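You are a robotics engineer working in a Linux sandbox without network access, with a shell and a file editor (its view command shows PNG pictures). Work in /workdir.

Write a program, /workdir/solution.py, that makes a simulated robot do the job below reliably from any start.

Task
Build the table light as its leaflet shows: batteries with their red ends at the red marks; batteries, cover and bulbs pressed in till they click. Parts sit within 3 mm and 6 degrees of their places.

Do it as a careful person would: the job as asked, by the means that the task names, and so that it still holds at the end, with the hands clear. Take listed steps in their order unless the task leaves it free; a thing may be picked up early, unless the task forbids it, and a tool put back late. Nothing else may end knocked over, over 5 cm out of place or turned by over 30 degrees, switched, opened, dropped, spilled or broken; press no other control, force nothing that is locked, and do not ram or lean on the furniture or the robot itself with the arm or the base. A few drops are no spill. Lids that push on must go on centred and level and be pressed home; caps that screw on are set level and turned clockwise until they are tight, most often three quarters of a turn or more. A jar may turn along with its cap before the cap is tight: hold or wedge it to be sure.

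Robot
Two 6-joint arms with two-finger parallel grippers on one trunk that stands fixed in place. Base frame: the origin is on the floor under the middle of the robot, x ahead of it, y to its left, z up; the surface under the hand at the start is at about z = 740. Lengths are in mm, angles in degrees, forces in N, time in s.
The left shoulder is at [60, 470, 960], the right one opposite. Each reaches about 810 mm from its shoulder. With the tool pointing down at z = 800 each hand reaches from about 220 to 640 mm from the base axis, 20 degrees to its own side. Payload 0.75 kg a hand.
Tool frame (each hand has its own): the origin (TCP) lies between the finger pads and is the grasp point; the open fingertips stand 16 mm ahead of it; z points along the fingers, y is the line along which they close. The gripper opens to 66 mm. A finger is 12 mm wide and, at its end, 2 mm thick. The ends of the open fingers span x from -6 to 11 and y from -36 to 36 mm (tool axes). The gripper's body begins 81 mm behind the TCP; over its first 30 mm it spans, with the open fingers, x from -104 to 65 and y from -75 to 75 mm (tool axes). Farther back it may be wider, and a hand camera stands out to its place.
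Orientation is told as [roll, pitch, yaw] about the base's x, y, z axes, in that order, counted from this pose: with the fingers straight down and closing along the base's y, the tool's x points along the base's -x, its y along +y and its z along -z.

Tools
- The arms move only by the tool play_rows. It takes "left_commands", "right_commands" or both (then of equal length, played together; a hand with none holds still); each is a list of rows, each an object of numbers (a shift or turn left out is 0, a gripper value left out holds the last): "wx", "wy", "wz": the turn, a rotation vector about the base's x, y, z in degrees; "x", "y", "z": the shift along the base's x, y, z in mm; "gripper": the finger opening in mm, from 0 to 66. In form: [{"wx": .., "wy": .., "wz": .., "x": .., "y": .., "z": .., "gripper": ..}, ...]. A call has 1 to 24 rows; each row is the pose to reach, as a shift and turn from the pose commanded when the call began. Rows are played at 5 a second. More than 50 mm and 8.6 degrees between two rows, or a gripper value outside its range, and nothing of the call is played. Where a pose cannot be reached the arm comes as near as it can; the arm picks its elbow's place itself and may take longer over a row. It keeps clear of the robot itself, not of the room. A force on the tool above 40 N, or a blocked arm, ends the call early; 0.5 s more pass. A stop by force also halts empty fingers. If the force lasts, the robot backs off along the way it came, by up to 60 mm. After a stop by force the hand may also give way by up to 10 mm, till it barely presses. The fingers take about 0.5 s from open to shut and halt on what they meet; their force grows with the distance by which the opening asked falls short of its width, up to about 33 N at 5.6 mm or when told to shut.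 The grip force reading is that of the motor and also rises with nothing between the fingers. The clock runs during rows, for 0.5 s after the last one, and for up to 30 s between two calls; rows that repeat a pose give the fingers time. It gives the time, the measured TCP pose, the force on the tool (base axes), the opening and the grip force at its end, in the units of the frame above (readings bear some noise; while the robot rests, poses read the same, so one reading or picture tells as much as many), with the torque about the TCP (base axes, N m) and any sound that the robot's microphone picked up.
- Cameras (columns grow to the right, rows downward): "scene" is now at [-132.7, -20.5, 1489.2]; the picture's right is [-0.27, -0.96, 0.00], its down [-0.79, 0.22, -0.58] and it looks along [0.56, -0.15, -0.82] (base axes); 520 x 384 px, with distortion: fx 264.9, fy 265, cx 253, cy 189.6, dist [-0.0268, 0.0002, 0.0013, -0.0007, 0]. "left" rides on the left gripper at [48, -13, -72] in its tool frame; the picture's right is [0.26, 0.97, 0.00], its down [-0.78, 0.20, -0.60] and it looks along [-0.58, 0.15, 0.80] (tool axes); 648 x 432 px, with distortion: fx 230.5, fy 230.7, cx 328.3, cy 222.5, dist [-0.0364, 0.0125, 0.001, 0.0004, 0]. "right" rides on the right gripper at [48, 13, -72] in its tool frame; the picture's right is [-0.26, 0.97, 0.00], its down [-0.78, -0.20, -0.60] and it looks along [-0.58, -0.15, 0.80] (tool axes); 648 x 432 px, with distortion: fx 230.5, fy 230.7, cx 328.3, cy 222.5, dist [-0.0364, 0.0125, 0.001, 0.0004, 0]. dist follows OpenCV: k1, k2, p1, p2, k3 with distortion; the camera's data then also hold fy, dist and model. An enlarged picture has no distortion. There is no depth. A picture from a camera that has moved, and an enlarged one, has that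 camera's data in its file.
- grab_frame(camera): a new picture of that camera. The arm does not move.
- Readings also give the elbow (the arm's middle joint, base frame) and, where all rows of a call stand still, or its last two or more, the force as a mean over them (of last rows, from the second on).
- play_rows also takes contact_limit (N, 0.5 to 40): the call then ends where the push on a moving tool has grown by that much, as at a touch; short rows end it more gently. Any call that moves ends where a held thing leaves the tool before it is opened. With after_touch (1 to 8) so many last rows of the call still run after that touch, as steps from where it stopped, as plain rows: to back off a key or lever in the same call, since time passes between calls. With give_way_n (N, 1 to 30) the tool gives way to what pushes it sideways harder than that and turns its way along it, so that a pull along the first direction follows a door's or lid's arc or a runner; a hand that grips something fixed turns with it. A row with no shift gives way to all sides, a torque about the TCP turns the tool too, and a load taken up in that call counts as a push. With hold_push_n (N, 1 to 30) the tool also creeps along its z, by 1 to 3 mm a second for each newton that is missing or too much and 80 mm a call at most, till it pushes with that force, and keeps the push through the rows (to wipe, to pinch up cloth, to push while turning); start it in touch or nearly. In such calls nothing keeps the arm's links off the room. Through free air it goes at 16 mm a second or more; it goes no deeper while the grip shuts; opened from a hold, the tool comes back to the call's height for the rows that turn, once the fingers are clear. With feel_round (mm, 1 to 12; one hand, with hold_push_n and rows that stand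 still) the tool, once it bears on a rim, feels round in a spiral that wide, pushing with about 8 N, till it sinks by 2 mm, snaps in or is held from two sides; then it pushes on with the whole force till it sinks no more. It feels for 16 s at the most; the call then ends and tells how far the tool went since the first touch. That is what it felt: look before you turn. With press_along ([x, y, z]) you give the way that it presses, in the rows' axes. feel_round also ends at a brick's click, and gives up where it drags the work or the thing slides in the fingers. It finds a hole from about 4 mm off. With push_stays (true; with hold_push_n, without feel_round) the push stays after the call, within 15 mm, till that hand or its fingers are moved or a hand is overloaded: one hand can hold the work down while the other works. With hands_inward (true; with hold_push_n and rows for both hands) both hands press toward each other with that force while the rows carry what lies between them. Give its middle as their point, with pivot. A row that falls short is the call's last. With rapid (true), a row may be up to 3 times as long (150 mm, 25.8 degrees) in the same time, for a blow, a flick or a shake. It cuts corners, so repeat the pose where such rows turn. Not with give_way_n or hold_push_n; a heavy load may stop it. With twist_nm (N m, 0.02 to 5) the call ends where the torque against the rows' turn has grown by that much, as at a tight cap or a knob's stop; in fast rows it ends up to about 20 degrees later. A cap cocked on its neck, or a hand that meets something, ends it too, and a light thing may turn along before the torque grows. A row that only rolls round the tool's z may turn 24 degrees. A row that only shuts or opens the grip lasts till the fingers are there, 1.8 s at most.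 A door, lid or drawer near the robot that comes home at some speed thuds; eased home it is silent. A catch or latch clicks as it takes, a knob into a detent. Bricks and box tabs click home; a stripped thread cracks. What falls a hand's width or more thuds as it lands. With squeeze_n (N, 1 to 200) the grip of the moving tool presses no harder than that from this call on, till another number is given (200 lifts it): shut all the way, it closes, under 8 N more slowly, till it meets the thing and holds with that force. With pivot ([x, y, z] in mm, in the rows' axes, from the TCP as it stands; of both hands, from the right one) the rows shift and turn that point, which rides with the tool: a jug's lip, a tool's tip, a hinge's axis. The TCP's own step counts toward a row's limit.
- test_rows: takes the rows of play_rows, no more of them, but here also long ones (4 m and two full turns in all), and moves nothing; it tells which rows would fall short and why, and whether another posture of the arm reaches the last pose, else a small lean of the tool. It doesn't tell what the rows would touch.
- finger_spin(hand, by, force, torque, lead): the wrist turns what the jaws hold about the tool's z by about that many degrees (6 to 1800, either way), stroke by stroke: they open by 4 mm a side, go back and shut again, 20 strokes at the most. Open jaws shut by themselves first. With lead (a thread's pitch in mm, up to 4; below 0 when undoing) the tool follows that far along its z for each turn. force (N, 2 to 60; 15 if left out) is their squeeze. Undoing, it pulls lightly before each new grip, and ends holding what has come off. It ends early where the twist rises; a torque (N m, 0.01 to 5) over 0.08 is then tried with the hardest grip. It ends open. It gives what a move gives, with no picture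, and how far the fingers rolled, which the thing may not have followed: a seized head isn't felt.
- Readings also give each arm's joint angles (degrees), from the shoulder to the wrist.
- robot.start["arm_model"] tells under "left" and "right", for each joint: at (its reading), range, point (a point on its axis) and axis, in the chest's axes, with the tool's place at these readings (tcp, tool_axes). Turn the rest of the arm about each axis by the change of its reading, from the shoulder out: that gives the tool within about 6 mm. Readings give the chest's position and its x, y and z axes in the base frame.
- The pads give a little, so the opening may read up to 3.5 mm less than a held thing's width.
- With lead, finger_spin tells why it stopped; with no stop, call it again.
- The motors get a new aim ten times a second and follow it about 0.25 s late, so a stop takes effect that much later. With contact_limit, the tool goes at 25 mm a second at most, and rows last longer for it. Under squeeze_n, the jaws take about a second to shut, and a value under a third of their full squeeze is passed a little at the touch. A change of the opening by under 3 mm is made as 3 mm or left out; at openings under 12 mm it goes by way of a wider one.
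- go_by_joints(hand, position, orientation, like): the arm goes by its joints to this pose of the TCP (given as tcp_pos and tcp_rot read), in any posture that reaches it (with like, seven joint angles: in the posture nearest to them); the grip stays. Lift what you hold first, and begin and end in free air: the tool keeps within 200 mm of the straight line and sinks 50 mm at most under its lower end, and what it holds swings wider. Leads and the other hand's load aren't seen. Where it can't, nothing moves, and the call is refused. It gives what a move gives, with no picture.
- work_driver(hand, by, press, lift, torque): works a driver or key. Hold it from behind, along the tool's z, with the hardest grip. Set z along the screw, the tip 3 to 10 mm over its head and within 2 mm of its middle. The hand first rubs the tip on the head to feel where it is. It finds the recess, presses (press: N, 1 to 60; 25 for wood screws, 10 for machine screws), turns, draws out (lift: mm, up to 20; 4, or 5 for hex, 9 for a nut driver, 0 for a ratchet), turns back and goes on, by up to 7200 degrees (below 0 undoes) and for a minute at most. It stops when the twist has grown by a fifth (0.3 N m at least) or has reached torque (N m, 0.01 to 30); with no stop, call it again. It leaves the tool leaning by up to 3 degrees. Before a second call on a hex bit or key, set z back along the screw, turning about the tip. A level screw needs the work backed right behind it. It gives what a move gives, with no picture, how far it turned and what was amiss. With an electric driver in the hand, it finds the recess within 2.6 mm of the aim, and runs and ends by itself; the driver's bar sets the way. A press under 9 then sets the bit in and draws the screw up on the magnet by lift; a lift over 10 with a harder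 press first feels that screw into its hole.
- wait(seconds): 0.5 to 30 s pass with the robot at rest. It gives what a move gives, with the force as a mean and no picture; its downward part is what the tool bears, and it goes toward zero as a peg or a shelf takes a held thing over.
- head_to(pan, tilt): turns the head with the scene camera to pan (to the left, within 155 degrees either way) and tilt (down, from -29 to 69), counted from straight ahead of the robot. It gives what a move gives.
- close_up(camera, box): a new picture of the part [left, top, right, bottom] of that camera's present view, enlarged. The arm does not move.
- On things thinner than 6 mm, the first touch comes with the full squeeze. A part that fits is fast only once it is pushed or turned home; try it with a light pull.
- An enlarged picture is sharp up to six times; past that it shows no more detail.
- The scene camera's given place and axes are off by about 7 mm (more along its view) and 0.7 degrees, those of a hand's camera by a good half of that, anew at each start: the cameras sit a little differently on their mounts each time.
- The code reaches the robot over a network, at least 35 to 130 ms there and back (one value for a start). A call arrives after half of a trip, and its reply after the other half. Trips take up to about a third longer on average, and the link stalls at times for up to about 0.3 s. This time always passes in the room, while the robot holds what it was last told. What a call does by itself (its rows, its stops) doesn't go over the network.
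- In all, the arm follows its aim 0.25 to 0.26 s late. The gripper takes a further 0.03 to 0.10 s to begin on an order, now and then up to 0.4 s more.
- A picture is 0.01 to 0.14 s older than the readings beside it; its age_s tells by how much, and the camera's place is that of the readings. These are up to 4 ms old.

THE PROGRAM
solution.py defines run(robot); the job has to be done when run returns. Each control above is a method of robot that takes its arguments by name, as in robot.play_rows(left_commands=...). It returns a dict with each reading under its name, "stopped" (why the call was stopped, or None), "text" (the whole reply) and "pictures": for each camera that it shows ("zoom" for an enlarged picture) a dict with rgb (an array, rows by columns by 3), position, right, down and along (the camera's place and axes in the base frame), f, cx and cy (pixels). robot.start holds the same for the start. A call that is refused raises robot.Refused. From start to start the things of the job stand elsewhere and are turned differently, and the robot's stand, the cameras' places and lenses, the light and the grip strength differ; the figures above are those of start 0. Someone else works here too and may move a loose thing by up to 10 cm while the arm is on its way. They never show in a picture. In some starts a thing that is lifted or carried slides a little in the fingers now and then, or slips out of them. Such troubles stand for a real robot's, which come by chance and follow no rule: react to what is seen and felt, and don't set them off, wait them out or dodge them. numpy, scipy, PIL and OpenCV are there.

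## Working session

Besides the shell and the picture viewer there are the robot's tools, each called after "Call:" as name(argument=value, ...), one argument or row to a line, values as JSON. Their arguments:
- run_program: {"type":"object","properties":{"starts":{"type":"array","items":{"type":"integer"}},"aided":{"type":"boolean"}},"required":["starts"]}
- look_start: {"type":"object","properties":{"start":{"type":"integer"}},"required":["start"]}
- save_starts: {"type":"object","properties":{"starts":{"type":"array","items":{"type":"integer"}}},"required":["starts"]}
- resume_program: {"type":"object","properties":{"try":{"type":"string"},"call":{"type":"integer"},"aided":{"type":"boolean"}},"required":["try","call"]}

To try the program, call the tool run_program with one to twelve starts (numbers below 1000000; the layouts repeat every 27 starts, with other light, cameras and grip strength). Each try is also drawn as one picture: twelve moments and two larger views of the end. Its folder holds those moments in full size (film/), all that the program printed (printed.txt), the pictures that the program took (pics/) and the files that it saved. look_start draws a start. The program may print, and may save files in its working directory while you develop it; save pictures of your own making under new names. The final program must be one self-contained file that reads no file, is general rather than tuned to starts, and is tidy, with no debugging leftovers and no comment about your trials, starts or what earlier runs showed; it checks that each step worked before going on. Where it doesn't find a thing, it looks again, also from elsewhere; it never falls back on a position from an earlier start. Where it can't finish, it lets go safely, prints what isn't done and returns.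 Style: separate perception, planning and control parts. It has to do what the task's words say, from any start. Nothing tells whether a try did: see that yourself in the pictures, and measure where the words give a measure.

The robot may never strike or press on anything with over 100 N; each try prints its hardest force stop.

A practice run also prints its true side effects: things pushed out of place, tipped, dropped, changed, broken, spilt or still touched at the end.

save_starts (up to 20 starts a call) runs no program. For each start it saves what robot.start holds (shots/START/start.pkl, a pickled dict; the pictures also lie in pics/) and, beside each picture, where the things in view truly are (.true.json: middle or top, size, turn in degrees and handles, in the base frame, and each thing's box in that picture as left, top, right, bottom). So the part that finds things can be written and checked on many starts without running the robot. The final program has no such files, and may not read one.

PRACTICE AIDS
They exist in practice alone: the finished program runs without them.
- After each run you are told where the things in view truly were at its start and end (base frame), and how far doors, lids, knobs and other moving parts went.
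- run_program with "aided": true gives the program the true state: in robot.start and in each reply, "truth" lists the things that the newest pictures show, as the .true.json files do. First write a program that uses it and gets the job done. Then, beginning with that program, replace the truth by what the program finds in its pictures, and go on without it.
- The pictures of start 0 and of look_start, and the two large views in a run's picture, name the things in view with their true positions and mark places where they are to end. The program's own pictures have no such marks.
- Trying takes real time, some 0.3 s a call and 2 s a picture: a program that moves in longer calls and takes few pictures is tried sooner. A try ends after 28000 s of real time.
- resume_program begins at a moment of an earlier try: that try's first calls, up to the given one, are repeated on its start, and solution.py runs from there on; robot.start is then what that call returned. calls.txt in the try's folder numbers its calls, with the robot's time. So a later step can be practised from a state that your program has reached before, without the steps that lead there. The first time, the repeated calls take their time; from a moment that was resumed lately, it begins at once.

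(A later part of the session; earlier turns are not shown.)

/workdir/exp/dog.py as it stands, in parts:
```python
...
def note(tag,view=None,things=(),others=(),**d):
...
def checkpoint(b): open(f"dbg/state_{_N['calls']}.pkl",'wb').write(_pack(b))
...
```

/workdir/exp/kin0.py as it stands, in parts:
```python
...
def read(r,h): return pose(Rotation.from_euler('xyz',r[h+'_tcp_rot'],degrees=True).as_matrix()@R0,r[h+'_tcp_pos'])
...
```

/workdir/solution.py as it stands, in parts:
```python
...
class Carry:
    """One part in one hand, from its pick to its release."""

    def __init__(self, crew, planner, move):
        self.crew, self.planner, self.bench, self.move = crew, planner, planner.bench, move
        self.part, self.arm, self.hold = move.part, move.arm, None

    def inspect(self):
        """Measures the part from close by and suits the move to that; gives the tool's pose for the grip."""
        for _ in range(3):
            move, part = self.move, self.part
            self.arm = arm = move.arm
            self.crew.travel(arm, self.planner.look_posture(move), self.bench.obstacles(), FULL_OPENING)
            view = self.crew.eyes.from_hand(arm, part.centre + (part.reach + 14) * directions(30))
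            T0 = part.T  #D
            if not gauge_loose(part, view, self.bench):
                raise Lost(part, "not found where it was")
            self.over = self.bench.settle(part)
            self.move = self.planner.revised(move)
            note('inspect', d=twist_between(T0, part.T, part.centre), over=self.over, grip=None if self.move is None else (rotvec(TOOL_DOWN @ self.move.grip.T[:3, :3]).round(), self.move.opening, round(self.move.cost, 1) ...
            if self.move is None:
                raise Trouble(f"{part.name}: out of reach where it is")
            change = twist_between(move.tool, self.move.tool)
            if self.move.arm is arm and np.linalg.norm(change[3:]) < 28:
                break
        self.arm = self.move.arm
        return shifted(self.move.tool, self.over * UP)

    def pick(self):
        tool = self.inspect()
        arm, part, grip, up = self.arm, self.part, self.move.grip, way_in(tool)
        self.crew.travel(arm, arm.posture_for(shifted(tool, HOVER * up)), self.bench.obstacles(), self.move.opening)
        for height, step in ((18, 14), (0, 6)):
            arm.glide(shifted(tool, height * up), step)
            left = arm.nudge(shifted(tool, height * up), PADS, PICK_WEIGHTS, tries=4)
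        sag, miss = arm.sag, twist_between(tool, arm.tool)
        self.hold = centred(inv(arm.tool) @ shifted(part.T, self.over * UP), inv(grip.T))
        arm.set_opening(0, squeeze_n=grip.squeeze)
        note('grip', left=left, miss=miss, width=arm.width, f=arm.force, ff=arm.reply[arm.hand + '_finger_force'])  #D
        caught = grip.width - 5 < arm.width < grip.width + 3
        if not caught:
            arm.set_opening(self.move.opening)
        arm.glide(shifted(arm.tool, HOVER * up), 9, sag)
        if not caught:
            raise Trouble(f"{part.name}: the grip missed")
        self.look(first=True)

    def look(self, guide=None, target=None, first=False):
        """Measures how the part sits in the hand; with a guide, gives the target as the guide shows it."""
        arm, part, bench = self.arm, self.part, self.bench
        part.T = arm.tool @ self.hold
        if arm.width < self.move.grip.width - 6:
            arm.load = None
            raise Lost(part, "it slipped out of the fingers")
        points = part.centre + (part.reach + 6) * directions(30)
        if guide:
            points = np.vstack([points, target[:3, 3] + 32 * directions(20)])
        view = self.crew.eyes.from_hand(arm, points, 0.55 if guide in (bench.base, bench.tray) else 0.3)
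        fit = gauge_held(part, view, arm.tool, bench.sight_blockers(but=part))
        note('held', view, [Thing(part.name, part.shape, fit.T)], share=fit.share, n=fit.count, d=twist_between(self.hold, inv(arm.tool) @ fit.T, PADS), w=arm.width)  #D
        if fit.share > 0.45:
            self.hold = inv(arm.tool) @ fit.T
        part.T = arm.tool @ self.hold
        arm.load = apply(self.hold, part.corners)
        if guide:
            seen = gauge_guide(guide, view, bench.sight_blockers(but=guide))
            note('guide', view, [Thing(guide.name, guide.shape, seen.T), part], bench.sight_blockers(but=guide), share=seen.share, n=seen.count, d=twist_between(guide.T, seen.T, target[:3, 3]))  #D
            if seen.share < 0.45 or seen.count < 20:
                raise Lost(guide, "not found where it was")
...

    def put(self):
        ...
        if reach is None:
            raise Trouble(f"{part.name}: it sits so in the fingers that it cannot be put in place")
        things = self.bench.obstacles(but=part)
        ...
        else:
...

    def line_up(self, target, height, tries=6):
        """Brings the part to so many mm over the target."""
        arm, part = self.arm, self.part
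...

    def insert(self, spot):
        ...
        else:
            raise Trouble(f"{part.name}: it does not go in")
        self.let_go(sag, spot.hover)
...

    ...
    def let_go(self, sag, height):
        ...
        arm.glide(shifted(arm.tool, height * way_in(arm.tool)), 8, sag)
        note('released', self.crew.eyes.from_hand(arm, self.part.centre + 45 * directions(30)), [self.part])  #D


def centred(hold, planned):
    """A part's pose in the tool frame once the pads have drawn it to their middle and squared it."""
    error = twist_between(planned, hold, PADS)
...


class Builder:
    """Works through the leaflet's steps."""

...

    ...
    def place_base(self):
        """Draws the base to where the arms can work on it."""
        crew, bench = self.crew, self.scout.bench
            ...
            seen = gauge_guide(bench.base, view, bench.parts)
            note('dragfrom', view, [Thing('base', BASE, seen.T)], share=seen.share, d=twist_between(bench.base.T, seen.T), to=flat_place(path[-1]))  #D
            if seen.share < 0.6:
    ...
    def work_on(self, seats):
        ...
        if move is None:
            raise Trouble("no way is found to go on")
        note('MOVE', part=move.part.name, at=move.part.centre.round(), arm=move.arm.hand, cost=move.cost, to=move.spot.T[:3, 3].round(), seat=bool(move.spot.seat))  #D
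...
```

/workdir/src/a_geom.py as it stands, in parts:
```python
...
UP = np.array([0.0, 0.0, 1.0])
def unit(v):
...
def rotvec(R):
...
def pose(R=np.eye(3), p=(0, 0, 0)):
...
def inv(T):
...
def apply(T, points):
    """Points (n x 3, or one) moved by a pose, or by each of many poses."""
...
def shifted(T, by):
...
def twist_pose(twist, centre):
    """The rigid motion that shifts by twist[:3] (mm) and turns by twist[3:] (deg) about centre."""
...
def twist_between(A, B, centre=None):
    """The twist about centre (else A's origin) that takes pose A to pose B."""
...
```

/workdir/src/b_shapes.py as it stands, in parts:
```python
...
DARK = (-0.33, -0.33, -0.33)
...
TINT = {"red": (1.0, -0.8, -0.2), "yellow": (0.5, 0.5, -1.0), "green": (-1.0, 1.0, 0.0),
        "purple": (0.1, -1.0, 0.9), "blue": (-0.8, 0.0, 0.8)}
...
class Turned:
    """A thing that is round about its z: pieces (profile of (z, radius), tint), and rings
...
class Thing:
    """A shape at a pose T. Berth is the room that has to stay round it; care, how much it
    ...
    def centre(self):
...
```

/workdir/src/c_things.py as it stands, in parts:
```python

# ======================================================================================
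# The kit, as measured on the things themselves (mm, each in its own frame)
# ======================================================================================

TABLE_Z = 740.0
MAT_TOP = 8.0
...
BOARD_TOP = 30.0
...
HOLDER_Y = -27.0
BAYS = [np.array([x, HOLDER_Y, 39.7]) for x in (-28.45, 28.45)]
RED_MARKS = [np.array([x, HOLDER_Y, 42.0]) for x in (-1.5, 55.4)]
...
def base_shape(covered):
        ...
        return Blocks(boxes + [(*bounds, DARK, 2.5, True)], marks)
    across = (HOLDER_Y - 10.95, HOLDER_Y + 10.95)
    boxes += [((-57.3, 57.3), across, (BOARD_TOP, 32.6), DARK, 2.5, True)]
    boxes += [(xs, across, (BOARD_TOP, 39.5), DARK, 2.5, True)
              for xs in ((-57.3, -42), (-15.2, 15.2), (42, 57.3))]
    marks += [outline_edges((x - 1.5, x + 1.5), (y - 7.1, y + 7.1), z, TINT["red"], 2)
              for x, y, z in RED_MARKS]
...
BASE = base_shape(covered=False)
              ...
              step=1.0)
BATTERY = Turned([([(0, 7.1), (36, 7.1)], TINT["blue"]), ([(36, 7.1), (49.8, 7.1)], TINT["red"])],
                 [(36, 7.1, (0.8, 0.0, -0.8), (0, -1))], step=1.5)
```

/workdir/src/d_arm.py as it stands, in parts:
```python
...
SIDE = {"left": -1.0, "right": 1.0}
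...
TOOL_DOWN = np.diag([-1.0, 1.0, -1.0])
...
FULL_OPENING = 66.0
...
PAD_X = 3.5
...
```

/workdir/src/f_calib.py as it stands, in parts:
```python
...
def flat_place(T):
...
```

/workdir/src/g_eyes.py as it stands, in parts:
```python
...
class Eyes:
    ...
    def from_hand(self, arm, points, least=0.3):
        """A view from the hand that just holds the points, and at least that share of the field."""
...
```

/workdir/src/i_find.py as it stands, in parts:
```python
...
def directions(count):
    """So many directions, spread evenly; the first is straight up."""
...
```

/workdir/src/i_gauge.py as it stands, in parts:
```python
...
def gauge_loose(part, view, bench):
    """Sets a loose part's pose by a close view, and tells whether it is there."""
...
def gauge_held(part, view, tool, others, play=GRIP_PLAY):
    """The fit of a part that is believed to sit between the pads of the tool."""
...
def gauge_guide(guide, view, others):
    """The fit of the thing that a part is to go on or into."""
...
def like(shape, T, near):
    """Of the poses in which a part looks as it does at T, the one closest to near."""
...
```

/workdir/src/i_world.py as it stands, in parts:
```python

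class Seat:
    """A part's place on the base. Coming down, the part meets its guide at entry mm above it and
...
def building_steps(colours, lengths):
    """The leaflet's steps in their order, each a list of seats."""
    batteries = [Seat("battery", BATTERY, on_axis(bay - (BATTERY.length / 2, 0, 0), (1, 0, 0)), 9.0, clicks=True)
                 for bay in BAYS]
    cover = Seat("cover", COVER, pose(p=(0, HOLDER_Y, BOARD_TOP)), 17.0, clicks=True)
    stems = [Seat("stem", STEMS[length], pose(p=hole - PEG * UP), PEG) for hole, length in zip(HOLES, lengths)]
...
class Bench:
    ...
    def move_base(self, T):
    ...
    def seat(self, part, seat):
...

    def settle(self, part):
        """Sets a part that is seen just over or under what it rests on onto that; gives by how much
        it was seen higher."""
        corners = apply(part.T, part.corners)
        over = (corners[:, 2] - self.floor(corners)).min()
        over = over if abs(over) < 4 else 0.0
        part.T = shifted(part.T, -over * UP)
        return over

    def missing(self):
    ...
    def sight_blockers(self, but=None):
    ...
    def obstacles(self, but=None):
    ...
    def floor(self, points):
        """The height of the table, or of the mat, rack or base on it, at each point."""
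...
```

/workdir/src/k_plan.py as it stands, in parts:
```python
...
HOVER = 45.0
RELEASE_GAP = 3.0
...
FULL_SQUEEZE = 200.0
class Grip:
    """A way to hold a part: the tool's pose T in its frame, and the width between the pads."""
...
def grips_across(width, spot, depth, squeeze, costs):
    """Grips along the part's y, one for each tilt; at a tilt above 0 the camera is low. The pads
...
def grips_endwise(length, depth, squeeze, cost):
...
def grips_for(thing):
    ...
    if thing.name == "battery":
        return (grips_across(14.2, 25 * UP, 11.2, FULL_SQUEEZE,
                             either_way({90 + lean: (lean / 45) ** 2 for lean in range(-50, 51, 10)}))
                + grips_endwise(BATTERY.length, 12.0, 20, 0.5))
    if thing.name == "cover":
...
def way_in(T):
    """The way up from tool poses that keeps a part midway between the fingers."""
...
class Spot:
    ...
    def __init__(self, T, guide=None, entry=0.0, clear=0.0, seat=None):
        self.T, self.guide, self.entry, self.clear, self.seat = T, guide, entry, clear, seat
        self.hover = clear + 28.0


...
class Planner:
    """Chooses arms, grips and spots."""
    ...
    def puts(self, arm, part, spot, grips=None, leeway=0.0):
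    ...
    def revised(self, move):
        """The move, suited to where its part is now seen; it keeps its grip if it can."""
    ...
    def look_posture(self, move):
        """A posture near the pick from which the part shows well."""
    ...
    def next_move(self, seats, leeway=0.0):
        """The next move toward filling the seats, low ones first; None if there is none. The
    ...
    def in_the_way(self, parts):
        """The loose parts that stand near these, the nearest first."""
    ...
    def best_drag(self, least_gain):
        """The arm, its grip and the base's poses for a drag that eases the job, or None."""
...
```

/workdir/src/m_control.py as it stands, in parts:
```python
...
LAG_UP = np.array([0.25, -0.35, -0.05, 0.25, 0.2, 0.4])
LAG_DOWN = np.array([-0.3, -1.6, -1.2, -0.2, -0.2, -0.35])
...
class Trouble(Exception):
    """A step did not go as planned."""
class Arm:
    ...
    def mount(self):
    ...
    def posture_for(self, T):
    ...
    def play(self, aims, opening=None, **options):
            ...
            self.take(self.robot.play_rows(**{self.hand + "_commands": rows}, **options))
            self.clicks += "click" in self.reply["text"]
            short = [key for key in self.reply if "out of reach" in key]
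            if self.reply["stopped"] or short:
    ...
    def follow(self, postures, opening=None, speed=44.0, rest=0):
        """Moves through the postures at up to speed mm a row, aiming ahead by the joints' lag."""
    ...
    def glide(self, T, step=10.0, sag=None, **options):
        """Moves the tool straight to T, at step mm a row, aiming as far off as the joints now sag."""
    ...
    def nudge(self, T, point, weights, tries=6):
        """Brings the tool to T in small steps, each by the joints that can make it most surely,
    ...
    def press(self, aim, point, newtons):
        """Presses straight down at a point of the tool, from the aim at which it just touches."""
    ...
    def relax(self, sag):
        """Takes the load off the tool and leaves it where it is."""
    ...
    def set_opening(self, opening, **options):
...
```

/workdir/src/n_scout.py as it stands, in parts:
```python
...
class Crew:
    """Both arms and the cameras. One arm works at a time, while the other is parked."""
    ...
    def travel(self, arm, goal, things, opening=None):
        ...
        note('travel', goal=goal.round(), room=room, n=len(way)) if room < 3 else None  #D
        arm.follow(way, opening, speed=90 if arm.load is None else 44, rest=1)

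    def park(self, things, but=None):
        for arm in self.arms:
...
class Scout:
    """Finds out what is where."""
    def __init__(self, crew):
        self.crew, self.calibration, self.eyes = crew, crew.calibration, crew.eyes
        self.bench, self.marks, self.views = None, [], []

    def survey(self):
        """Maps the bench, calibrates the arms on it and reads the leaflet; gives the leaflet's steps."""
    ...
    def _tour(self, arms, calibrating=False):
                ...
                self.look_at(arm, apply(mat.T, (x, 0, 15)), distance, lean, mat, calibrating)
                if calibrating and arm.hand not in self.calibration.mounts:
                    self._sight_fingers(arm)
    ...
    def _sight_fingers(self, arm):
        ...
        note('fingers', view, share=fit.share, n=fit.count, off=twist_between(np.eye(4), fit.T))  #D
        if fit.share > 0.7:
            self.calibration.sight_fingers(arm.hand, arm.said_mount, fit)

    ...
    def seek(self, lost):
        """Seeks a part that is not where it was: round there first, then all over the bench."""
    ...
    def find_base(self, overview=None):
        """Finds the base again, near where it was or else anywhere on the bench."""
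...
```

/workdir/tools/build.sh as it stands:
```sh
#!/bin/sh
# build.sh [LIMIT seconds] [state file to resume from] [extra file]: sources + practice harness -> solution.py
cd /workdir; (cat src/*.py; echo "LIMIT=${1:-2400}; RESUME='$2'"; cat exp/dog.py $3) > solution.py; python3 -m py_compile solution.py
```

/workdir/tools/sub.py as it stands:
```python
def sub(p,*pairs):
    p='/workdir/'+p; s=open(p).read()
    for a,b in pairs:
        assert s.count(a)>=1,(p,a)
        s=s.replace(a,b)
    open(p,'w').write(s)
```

```bash
cd /workdir; python3 - <<'E'
exec(open('tools/sub.py').read())
sub('src/c_things.py',
('''BAYS = [np.array([x, HOLDER_Y, 39.7]) for x in (-28.45, 28.45)]''','''BAYS = [np.array([x, HOLDER_Y, 39.4]) for x in (-28.45, 28.45)]
BATTERY_WITH_NUB = 50.2'''),
('''    across = (HOLDER_Y - 10.95, HOLDER_Y + 10.95)
    boxes += [((-57.3, 57.3), across, (BOARD_TOP, 32.6), DARK, 2.5, True)]
    boxes += [(xs, across, (BOARD_TOP, 39.5), DARK, 2.5, True)
              for xs in ((-57.3, -42), (-15.2, 15.2), (42, 57.3))]
''','''    across = (HOLDER_Y - 10.65, HOLDER_Y + 10.65)
    cheeks = [(xs, across, (32.4, 38.9)) for xs in ((-56, -41.8), (-15.3, 15.3), (41.8, 56))]
    walls = [(xs, across, (32.4, 41.5)) for xs in ((-56.85, -53.9), (-3, 3), (53.9, 56.85))]
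    boxes += [((-60, 60), (HOLDER_Y - 11, HOLDER_Y + 11), (BOARD_TOP, 32.4), DARK, 2.5, True)]
    boxes += [(*bounds, DARK, 2.5, False) for bounds in cheeks + walls]
'''),
('''BATTERY = Turned([([(0, 7.1), (36, 7.1)], TINT["blue"]), ([(36, 7.1), (49.8, 7.1)], TINT["red"])],
                 [(36, 7.1, (0.8, 0.0, -0.8), (0, -1))], step=1.5)''',
'''BATTERY = Turned([([(0, 7.0), (35.55, 7.0)], TINT["blue"]), ([(35.55, 7.0), (48.75, 7.0)], TINT["red"])],
                 [(35.55, 7.0, (0.8, 0.0, -0.8), (0, -1))], step=1.2)'''))
sub('src/i_world.py',('(BATTERY.length / 2, 0, 0)','(BATTERY_WITH_NUB / 2, 0, 0)'),
('''pose(p=(0, HOLDER_Y, BOARD_TOP)), 17.0, clicks=True)''','''pose(p=(0, HOLDER_Y, BOARD_TOP)), 12.0, clear=17.0, clicks=True)'''),
('''class Seat:''','''# ======================================================================================
# The bench as it is known
# ======================================================================================

class Seat:'''))
sub('src/k_plan.py',('grips_across(14.2, 25 * UP','grips_across(14.0, 24.5 * UP'),('grips_endwise(BATTERY.length,','grips_endwise(BATTERY_WITH_NUB,'),
('''        self.T, self.guide, self.entry, self.clear, self.seat = T, guide, entry, clear, seat
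        self.hover = clear + 28.0
''','''        self.guide, self.entry, self.clear, self.seat = guide, entry, clear, seat
        self.local, self.hover = inv(guide.T) @ T if guide else T, clear + 28.0

    @property
    def T(self):
        return self.guide.T @ self.local if self.guide else self.local
'''))
sub('src/m_control.py',('''            self.clicks += "click" in self.reply["text"]
''','''            self.clicks += any(sound in str(self.reply.get("heard")) for sound in ("snap", "click"))
            note('heard', what=self.reply['heard']) if 'heard' in self.reply else None  #D
'''))
sub('src/n_scout.py',('''                if calibrating and arm.hand not in self.calibration.mounts:''','''                if calibrating and self.fingers_seen[arm.hand] < 0.92:'''),
('''        self.bench, self.marks, self.views = None, [], []
''','''        self.bench, self.marks, self.views = None, [], []
        self.fingers_seen = dict.fromkeys(SIDE, 0.6)
'''),
('''        if fit.share > 0.7:
            self.calibration.sight_fingers''','''        if fit.share > self.fingers_seen[arm.hand]:
            self.fingers_seen[arm.hand] = fit.share
            self.calibration.sight_fingers'''),
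('''speed=90 if arm.load is None else 44, rest=1)
''','''speed=90 if arm.load is None else 44, rest=1)
        note('~travel', hand=arm.hand, q=arm.q, goal=goal, lag=arm.aim - arm.q, slack=arm.slack)  #D
'''))
E
cat > src/o_build.py <<'E'


# ======================================================================================
# Control, part 3: picking parts up and putting them in place
# ======================================================================================

PADS = np.array([PAD_X, 0.0, 10.0])
PICK_WEIGHTS = np.array([1.1, 1.1, 1.1, 0.4, 0.4, 0.4])
SEATING_PUSHES = (3.0, 9.0)
CLICK_PUSHES = (8.0, 15.0, 22.0, 29.0, 35.0)
# Where a part is aimed in each attempt, in mm along the camera's sight and across it.
AIMS = [(0, 0), (0, 0), (1.3, 0), (-1.3, 0), (0, 1.3), (0, -1.3)]


class Lost(Trouble):
    """A thing is not where it should be."""

    def __init__(self, thing, why):
        super().__init__(f"{thing.name}: {why}")
        self.thing = thing


def centred(hold, planned):
    """A part's pose in the tool frame once the pads have drawn it to their middle and squared it."""
    error = twist_between(planned, hold, PADS)
    return twist_pose(error * [1, 0, 1, 0.3, 1, 0.3], PADS) @ planned


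class Carry:
    """One part in one hand, from its pick to its release."""

    def __init__(self, crew, planner, move):
        self.crew, self.planner, self.bench, self.move = crew, planner, planner.bench, move
        self.part, self.arm, self.hold = move.part, move.arm, None

    def inspect(self):
        """Measures the part from close by and suits the move to that; gives by how much higher than
        on the map the hand sees it."""
        for _ in range(3):
            move, part = self.move, self.part
            self.arm = arm = move.arm
            self.crew.travel(arm, self.planner.look_posture(move), self.bench.obstacles(), FULL_OPENING)
            view = self.crew.eyes.from_hand(arm, part.centre + (part.reach + 14) * directions(30))
            T0 = part.T  #D
            if not gauge_loose(part, view, self.bench):
                raise Lost(part, "not found where it was")
            over = self.bench.settle(part, view.eye)
            self.move = self.planner.revised(move) or move
            note('inspect', d=twist_between(T0, part.T, part.centre), over=over, grip=(rotvec(TOOL_DOWN @ self.move.grip.T[:3, :3]).round(), self.move.grip.width, self.move.opening, round(self.move.cost, 1)))  #D
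            if self.move is move:
                raise Trouble(f"{part.name}: out of reach where it is")
            if self.move.arm is arm and np.linalg.norm(twist_between(move.tool, self.move.tool)[3:]) < 28:
                break
        self.arm = self.move.arm
        return over

    def pick(self):
        over = self.inspect()
        arm, part, grip = self.arm, self.part, self.move.grip
        tool, up = shifted(self.move.tool, over * UP), way_in(self.move.tool)
        self.crew.travel(arm, arm.posture_for(shifted(tool, HOVER * up)), self.bench.obstacles(), self.move.opening)
        for height, step in ((18, 14), (0, 6)):
            arm.glide(shifted(tool, height * up), step)
            left = arm.nudge(shifted(tool, height * up), PADS, PICK_WEIGHTS, tries=4)
        sag, miss = arm.sag, twist_between(tool, arm.tool)
        self.hold = centred(inv(arm.tool) @ shifted(part.T, over * UP), inv(grip.T))
        arm.set_opening(0, squeeze_n=grip.squeeze)
        note('grip', left=left, miss=miss, width=arm.width, f=arm.force, ff=arm.reply[arm.hand + '_finger_force'])  #D
        if grip.width - 5 < arm.width < grip.width + 3:
            arm.load = apply(self.hold, part.corners)
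        else:
            arm.set_opening(self.move.opening)
        arm.glide(shifted(arm.tool, HOVER * up), 9, sag)
        if arm.load is None:
            raise Trouble(f"{part.name}: the grip missed")
        self.look()

    def look(self, spot=None):
        """Measures how the part sits in the hand; with a spot, gives its pose as its guide shows it."""
        arm, part, bench = self.arm, self.part, self.bench
        part.T = arm.tool @ self.hold
        if arm.width < self.move.grip.width - 6:
            raise Lost(part, "it slipped out of the fingers")
        points, guide = part.centre + (part.reach + 6) * directions(30), spot and spot.guide
        if guide:
            points = np.vstack([points, spot.T[:3, 3] + 32 * directions(20)])
        view = self.crew.eyes.from_hand(arm, points, 0.55 if guide in (bench.base, bench.tray) else 0.3)
        fit = gauge_held(part, view, arm.tool, bench.sight_blockers(but=part))
        note('held', view, [Thing(part.name, part.shape, fit.T)], share=fit.share, n=fit.count, d=twist_between(self.hold, inv(arm.tool) @ fit.T, PADS), w=arm.width)  #D
        if fit.share > 0.45:
            self.hold = inv(arm.tool) @ fit.T
        part.T, arm.load = arm.tool @ self.hold, apply(self.hold, part.corners)
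        if guide:
            seen = gauge_guide(guide, view, bench.sight_blockers(but=guide))
            note('guide', view, [Thing(guide.name, guide.shape, seen.T), part], bench.sight_blockers(but=guide), share=seen.share, n=seen.count, d=twist_between(guide.T, seen.T, spot.T[:3, 3]))  #D
            if seen.share < 0.45 or seen.count < 20:
                raise Lost(guide, "not found where it was")
            return like(part.shape, seen.T @ spot.local, part.T)

    def put(self, spot):
        arm, part, grip = self.arm, self.part, self.move.grip
        held = [Grip(inv(self.hold), grip.width, grip.squeeze, 0.0)]
        reach = next((reach for reach in (self.planner.puts(arm, part, spot, held, leeway) for leeway in (0, 2, 4))
                      if np.isfinite(reach.costs[0])), None)
        if reach is None:
            raise Trouble(f"{part.name}: it sits so in the fingers that it cannot be put in place")
        things = self.bench.obstacles(but=part)
        self.crew.travel(arm, arm.posture_for(shifted(reach.tools[0], spot.hover * UP)), things)
        if spot.guide:
            self.insert(spot)
        else:
            self.lay_down(spot)

    def line_up(self, target, height, tries=6):
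        """Brings the part to so many mm over the target."""
        arm, part = self.arm, self.part
        tool = shifted(target, height * UP) @ inv(self.hold)
        upright = abs(target[2, 2]) > 0.9 and isinstance(part.shape, Turned)
        lead = apply(self.hold, np.zeros(3) if upright else part.middle)
        turn = 0.7 if upright else max(0.8, part.reach / 35)
        if np.linalg.norm(apply(tool, lead) - apply(arm.tool, lead)) > 6:
            arm.glide(tool)
        return arm.nudge(tool, lead, np.array([2.2, 2.2, 0.7, turn, turn, 0.1 if upright else turn]), tries)

    def height_over(self, target):
        return apply(self.arm.tool @ self.hold, self.part.middle)[2] - apply(target, self.part.middle)[2]

    def insert(self, spot):
        arm, part = self.arm, self.part
        target = self.look(spot)
        for along, across in AIMS:
            self.line_up(target, spot.clear + 3.5, tries=3)
            target = self.look(spot)
            sight = unit((target[:3, 3] - apply(arm.tool, arm.mount[:3, 3])) * [1, 1, 0])
            target = shifted(target, along * sight + across * np.cross(UP, sight))
            left = self.line_up(target, spot.clear + 3.5)
            if spot.clear > spot.entry + 8:
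                left = self.line_up(target, spot.entry + 3)
            sag = arm.sag
            note('lined', left=left, miss=twist_between(target, arm.tool @ self.hold), f=arm.force, lag=arm.aim - arm.q)  #D
            clicked = self.press_in(spot, target)
            arm.relax(sag)
            target = self.look(spot)
            high = self.height_over(target)
            note('seated', off=twist_between(target, part.T), high=high, f=arm.force, clicked=clicked)  #D
            if clicked or high < 2:
                break
            arm.glide(shifted(arm.tool, (spot.clear + 3.5 - high) * UP), 6, sag)
        else:
            raise Trouble(f"{part.name}: it does not go in")
        self.let_go(sag, spot.hover)
        part.T = like(part.shape, spot.T, part.T)
        if spot.seat:
            self.bench.seat(part, spot.seat)

    def press_in(self, spot, target):
        """Lowers the part into its guide and, if it enters, presses it home. Tells whether it clicked."""
        arm, heard = self.arm, self.arm.clicks
        clicks, lead = spot.seat is not None and spot.seat.clicks, apply(self.hold, self.part.middle)
        for height in (max(spot.entry - 6, 0), 0):
            arm.glide(shifted(arm.tool, (height - self.height_over(target)) * UP), 3)
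            note('down', to=height, miss=twist_between(target, arm.tool @ self.hold), f=arm.force, click=arm.clicks - heard)  #D
            if self.height_over(target) > spot.entry - 2:
                return False
        touch = arm.aim
        for newtons in CLICK_PUSHES if clicks else SEATING_PUSHES:
            if arm.clicks > heard:
                break
            arm.press(touch, lead, newtons)
            note('press', N=newtons, miss=twist_between(target, arm.tool @ self.hold), f=arm.force, click=arm.clicks - heard, w=arm.width)  #D
            if not clicks and self.height_over(target) < 0.5:
                break
        return arm.clicks > heard

    def lay_down(self, spot):
        arm, part = self.arm, self.part
        self.look()
        target = like(part.shape, spot.T, part.T)
        self.line_up(target, 6, tries=2)
        sag = arm.sag
        arm.glide(shifted(target, -1.5 * UP) @ inv(self.hold), 3)
        arm.relax(sag)
        part.T = arm.tool @ self.hold
        self.bench.settle(part)
        self.let_go(sag, spot.hover)

    def let_go(self, sag, height):
        arm = self.arm
        arm.set_opening(self.move.grip.width + 2 * RELEASE_GAP, squeeze_n=FULL_SQUEEZE)
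        arm.load = None
        arm.glide(shifted(arm.tool, height * way_in(arm.tool)), 8, sag)
        note('released', self.crew.eyes.from_hand(arm, self.part.centre + 45 * directions(30)), [self.part])  #D


class Builder:
    """Works through the leaflet's steps."""

    def __init__(self, robot):
        self.crew = Crew(robot)
        self.scout = Scout(self.crew)
        self.steps = self.planner = None

    def prepare(self):
        self.steps = self.scout.survey()
        self.planner = Planner(self.crew.arms, self.scout.bench)

    def place_base(self):
        """Draws the base to where the arms can work on it."""
        crew, bench = self.crew, self.scout.bench
        for _ in range(3):
            plan = self.planner.best_drag(least_gain=4.0)
            if plan is None:
                break
            arm, grip, path = plan
            tool, things = path[0] @ grip.T, bench.obstacles()
            crew.travel(arm, arm.posture_for(shifted(tool, HOVER * UP)), things, FULL_OPENING)
            view = crew.eyes.from_hand(arm, apply(bench.base.T, bench.base.corners), 0.55)
            seen = gauge_guide(bench.base, view, bench.parts)
            note('dragfrom', view, [Thing('base', BASE, seen.T)], share=seen.share, d=twist_between(bench.base.T, seen.T), to=flat_place(path[-1]))  #D
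            if seen.share < 0.6:
                self.scout.find_base()
                continue
            tool = seen.T @ grip.T
            arm.glide(shifted(tool, 15 * UP), opening=grip.width + 10)
            arm.nudge(shifted(tool, 15 * UP), PADS, PICK_WEIGHTS)
            arm.glide(tool, 6)
            arm.set_opening(0, squeeze_n=grip.squeeze)
            note('grip', width=arm.width)  #D
            if abs(arm.width - grip.width) < 4:
                arm.follow(list(arm.posture_for(path[1::2] @ grip.T)) + [arm.posture_for(path[-1] @ grip.T)], speed=18)
                arm.relax((LAG_UP + LAG_DOWN) / 2)
                bench.move_base(arm.tool @ inv(grip.T))
            arm.set_opening(grip.width + 10)
            arm.glide(shifted(arm.tool, HOVER * UP))
            self.scout.find_base()

    def build(self):
        for step in self.steps:
            for _ in range(4 * len(step) + 4):
                seats = [seat for seat in step if seat.part is None]
                if not seats:
                    break
                checkpoint(self)  #D
                try:
                    self.work_on(seats)
                except Lost as lost:
                    print(lost)
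                    if any(arm.load is not None for arm in self.crew.arms): raise  #D
                    self.scout.seek(lost.thing)

    def work_on(self, seats):
        planner = self.planner
        move = planner.next_move(seats) or planner.next_move(seats, leeway=2.5)
        if move is None:
            parts = [part for part in planner.bench.loose if any(part.shape is seat.shape for seat in seats)]
            move = next(filter(None, map(planner.clearing_move, planner.in_the_way(parts))), None)
        if move is None:
            raise Trouble("no way is found to go on")
        note('MOVE', part=move.part.name, at=move.part.centre.round(), arm=move.arm.hand, cost=move.cost, to=move.spot.T[:3, 3].round(), seat=bool(move.spot.seat))  #D
        carry = Carry(self.crew, planner, move)
        carry.pick()
        carry.put(move.spot)


def run(robot):
    builder = Builder(robot)
    builder.prepare()
    checkpoint(builder)  #D
    builder.place_base()
    builder.build()
    builder.crew.park(builder.scout.bench.obstacles())
E
python3 - <<'E'
exec(open('/workdir/tools/sub.py').read())
sub('/workdir/src/i_world.py',('''    def settle(self, part):
        """Sets a part that is seen just over or under what it rests on onto that; gives by how much
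        it was seen higher."""
        corners = apply(part.T, part.corners)
        over = (corners[:, 2] - self.floor(corners)).min()
        over = over if abs(over) < 4 else 0.0
        part.T = shifted(part.T, -over * UP)
        return over
''','''    def settle(self, part, eye=None):
        """Sets a part that is seen just over or under what it rests on onto that. Where it was seen
        from an eye, half of the gap is blamed on the range; gives the rest."""
        corners = apply(part.T, part.corners)
        over = (corners[:, 2] - self.floor(corners)).min()
        over = over / 2 if abs(over) < 5 else 0.0
        sight = UP if eye is None else unit(eye - part.centre)
        part.T = shifted(part.T, -over * (UP + sight / max(sight[2], 0.6)))
        return over
'''))
E
tools/build.sh 3000
```

```text
Traceback (most recent call last):
  File "<stdin>", line 2, in <module>
  File "<string>", line 2, in sub
FileNotFoundError: [Errno 2] No such file or directory: '/workdir//workdir/src/i_world.py'
```

Call:
run_program(
  starts=[8],
  aided=true,
)

```text
start 8: the program crashed; ended at 101 s after 55 calls; force stops 0; side effects: none; picture: runs/018_start8/film.png
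truly, at the start (base frame, mm): table light base middle [356.0, 19.0, 761.0], turned -162.0 degrees; short stem middle [247.0, 172.0, 770.0], turned -43.0 degrees; red shade middle [224.0, -147.0, 764.0], turned -179.0 degrees; medium stem middle [432.0, 217.0, 765.0], turned -106.0 degrees; yellow shade middle [530.0, -211.0, 768.0], turned 111.0 degrees; tall stem middle [245.0, 407.0, 798.0], turned -180.0 degrees; green shade middle [404.0, -300.0, 768.0], turned 44.0 degrees; medium stem middle [221.0, 244.0, 780.0], turned 131.0 degrees; purple shade middle [474.0, -284.0, 768.0], turned -79.0 degrees; short stem middle [506.0, 298.0, 778.0], turned 163.0 degrees; blue shade middle [482.0, -117.0, 768.0], turned 89.0 degrees; push-in bulb middle [397.0, 431.0, 755.0], turned -102.0 degrees; push-in bulb middle [307.0, 171.0, 747.0], turned 174.0 degrees; push-in bulb middle [399.0, 318.0, 755.0], turned -131.0 degrees; push-in bulb middle [533.0, 345.0, 755.0], turned -5.0 degrees; battery middle [599.0, 331.0, 747.0], turned 108.0 degrees
truly, at the end (base frame, mm): table light base middle [356.0, 19.0, 761.0], turned -162.0 degrees; short stem middle [247.0, 172.0, 770.0], turned -43.0 degrees; red shade middle [224.0, -147.0, 764.0], turned -179.0 degrees; medium stem middle [432.0, 217.0, 765.0], turned -106.0 degrees; yellow shade middle [530.0, -211.0, 768.0], turned 111.0 degrees; tall stem middle [245.0, 407.0, 798.0], turned -180.0 degrees; green shade middle [404.0, -300.0, 768.0], turned 44.0 degrees; medium stem middle [221.0, 244.0, 780.0], turned 131.0 degrees; purple shade middle [474.0, -284.0, 768.0], turned -79.0 degrees; short stem middle [506.0, 298.0, 778.0], turned 163.0 degrees; blue shade middle [482.0, -117.0, 768.0], turned 89.0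 degrees; push-in bulb middle [397.0, 431.0, 755.0], turned -102.0 degrees; push-in bulb middle [307.0, 171.0, 747.0], turned 174.0 degrees; push-in bulb middle [399.0, 318.0, 755.0], turned -131.0 degrees; push-in bulb middle [533.0, 345.0, 755.0], turned -5.0 degrees; battery middle [599.0, 331.0, 747.0], turned 108.0 degrees
Traceback (most recent call last):
  File "solution.py", line 2756, in run
    else: _run(robot)
          ~~~~^^^^^^^
  File "solution.py", line 2700, in run
    builder.build()
    ~~~~~~~~~~~~~^^
  File "solution.py", line 2675, in build
    self.work_on(seats)
    ~~~~~~~~~~~~^^^^^^^
  File "solution.py", line 2691, in work_on
    carry.pick()
    ~~~~~~~~~~^^
  File "solution.py", line 2488, in pick
    over = self.inspect()
  File "solution.py", line 2477, in inspect
    over = self.bench.settle(part, view.eye)
TypeError: Bench.settle() takes 2 positional arguments but 3 were given
```

```bash
cd /workdir; python3 - <<'E'
exec(open('/workdir/tools/sub.py').read())
sub('src/i_world.py',('''    def settle(self, part):
        """Sets a part that is seen just over or under what it rests on onto that; gives by how much
        it was seen higher."""
        corners = apply(part.T, part.corners)
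        over = (corners[:, 2] - self.floor(corners)).min()
        over = over if abs(over) < 4 else 0.0
        part.T = shifted(part.T, -over * UP)
        return over
''','''    def settle(self, part, eye=None):
        """Sets a part that is seen just over or under what it rests on onto that. Where it was seen
        from an eye, half of the gap is blamed on the range; gives the rest."""
        corners = apply(part.T, part.corners)
        over = (corners[:, 2] - self.floor(corners)).min()
        over = over / 2 if abs(over) < 5 else 0.0
        sight = UP if eye is None else unit(eye - part.centre)
        part.T = shifted(part.T, -over * (UP + sight / max(sight[2], 0.6)))
        return over
'''))
E
ls runs/018_start8/dbg | grep state; grep -n "^5[0-5] " runs/018_start8/calls.txt; tools/build.sh 3000 /workdir/runs/018_start8/dbg/state_53.pkl
```

```text
state_53.pkl
50:50 77.9 s close_up
51:51 80.0 s play_rows
52:52 82.2 s play_rows
53:53 82.2 s close_up
54:54 100.7 s play_rows
55:55 100.8 s close_up
```

Call:
resume_program(
  try="018_start8",
  call=53,
  aided=true,
)

```text
start 8: the program crashed; ended at 379 s after 274 calls; force stops 0; side effects: light stem4 is still touched; picture: runs/019_start8/film.png
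truly, at the start (base frame, mm): table light base middle [356.0, 19.0, 761.0], turned -162.0 degrees; short stem middle [247.0, 172.0, 770.0], turned -43.0 degrees; red shade middle [224.0, -147.0, 764.0], turned -179.0 degrees; medium stem middle [432.0, 217.0, 765.0], turned -106.0 degrees; yellow shade middle [530.0, -211.0, 768.0], turned 111.0 degrees; tall stem middle [245.0, 407.0, 798.0], turned -180.0 degrees; green shade middle [404.0, -300.0, 768.0], turned 44.0 degrees; medium stem middle [221.0, 244.0, 780.0], turned 131.0 degrees; purple shade middle [474.0, -284.0, 768.0], turned -79.0 degrees; short stem middle [506.0, 298.0, 778.0], turned 163.0 degrees; blue shade middle [482.0, -117.0, 768.0], turned 89.0 degrees; push-in bulb middle [397.0, 431.0, 755.0], turned -102.0 degrees; push-in bulb middle [307.0, 171.0, 747.0], turned 174.0 degrees; push-in bulb middle [399.0, 318.0, 755.0], turned -131.0 degrees; push-in bulb middle [533.0, 345.0, 755.0], turned -5.0 degrees; battery middle [599.0, 331.0, 747.0], turned 108.0 degrees
truly, at the end (base frame, mm): table light base middle [356.0, 22.0, 761.0], turned -163.0 degrees; short stem middle [247.0, 172.0, 770.0], turned -43.0 degrees; red shade middle [224.0, -147.0, 764.0], turned -179.0 degrees; medium stem middle [432.0, 217.0, 766.0], turned -106.0 degrees; yellow shade middle [530.0, -211.0, 768.0], turned 111.0 degrees; tall stem middle [245.0, 407.0, 798.0], turned -180.0 degrees; green shade middle [404.0, -300.0, 768.0], turned 44.0 degrees; medium stem middle [221.0, 244.0, 780.0], turned 131.0 degrees; purple shade middle [474.0, -284.0, 768.0], turned -79.0 degrees; short stem middle [268.0, -31.0, 800.0], turned -27.0 degrees; blue shade middle [482.0, -117.0, 768.0], turned 89.0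 degrees; push-in bulb middle [397.0, 431.0, 755.0], turned -101.0 degrees; push-in bulb middle [307.0, 171.0, 747.0], turned 174.0 degrees; push-in bulb middle [399.0, 318.0, 755.0], turned -131.0 degrees; push-in bulb middle [533.0, 345.0, 755.0], turned -5.0 degrees; battery middle [375.0, 56.0, 780.0], turned -162.0 degrees
Traceback (most recent call last):
  File "solution.py", line 2756, in run
    b=_unpack(RESUME); _N['calls']=int(RESUME.split('_')[-1][:-4]); resume(b)
                                                                    ~~~~~~^^^
  File "solution.py", line 2761, in resume
    b.build(); b.crew.park(b.scout.bench.obstacles())
    ~~~~~~~^^
  File "solution.py", line 2676, in build
    self.work_on(seats)
    ~~~~~~~~~~~~^^^^^^^
  File "solution.py", line 2693, in work_on
    carry.put(move.spot)
    ~~~~~~~~~^^^^^^^^^^^
  File "solution.py", line 2541, in put
    self.insert(spot)
    ~~~~~~~~~~~^^^^^^
  File "solution.py", line 2581, in insert
    raise Trouble(f"{part.name}: it does not go in")
<run_path>.Trouble: stem: it does not go in
```

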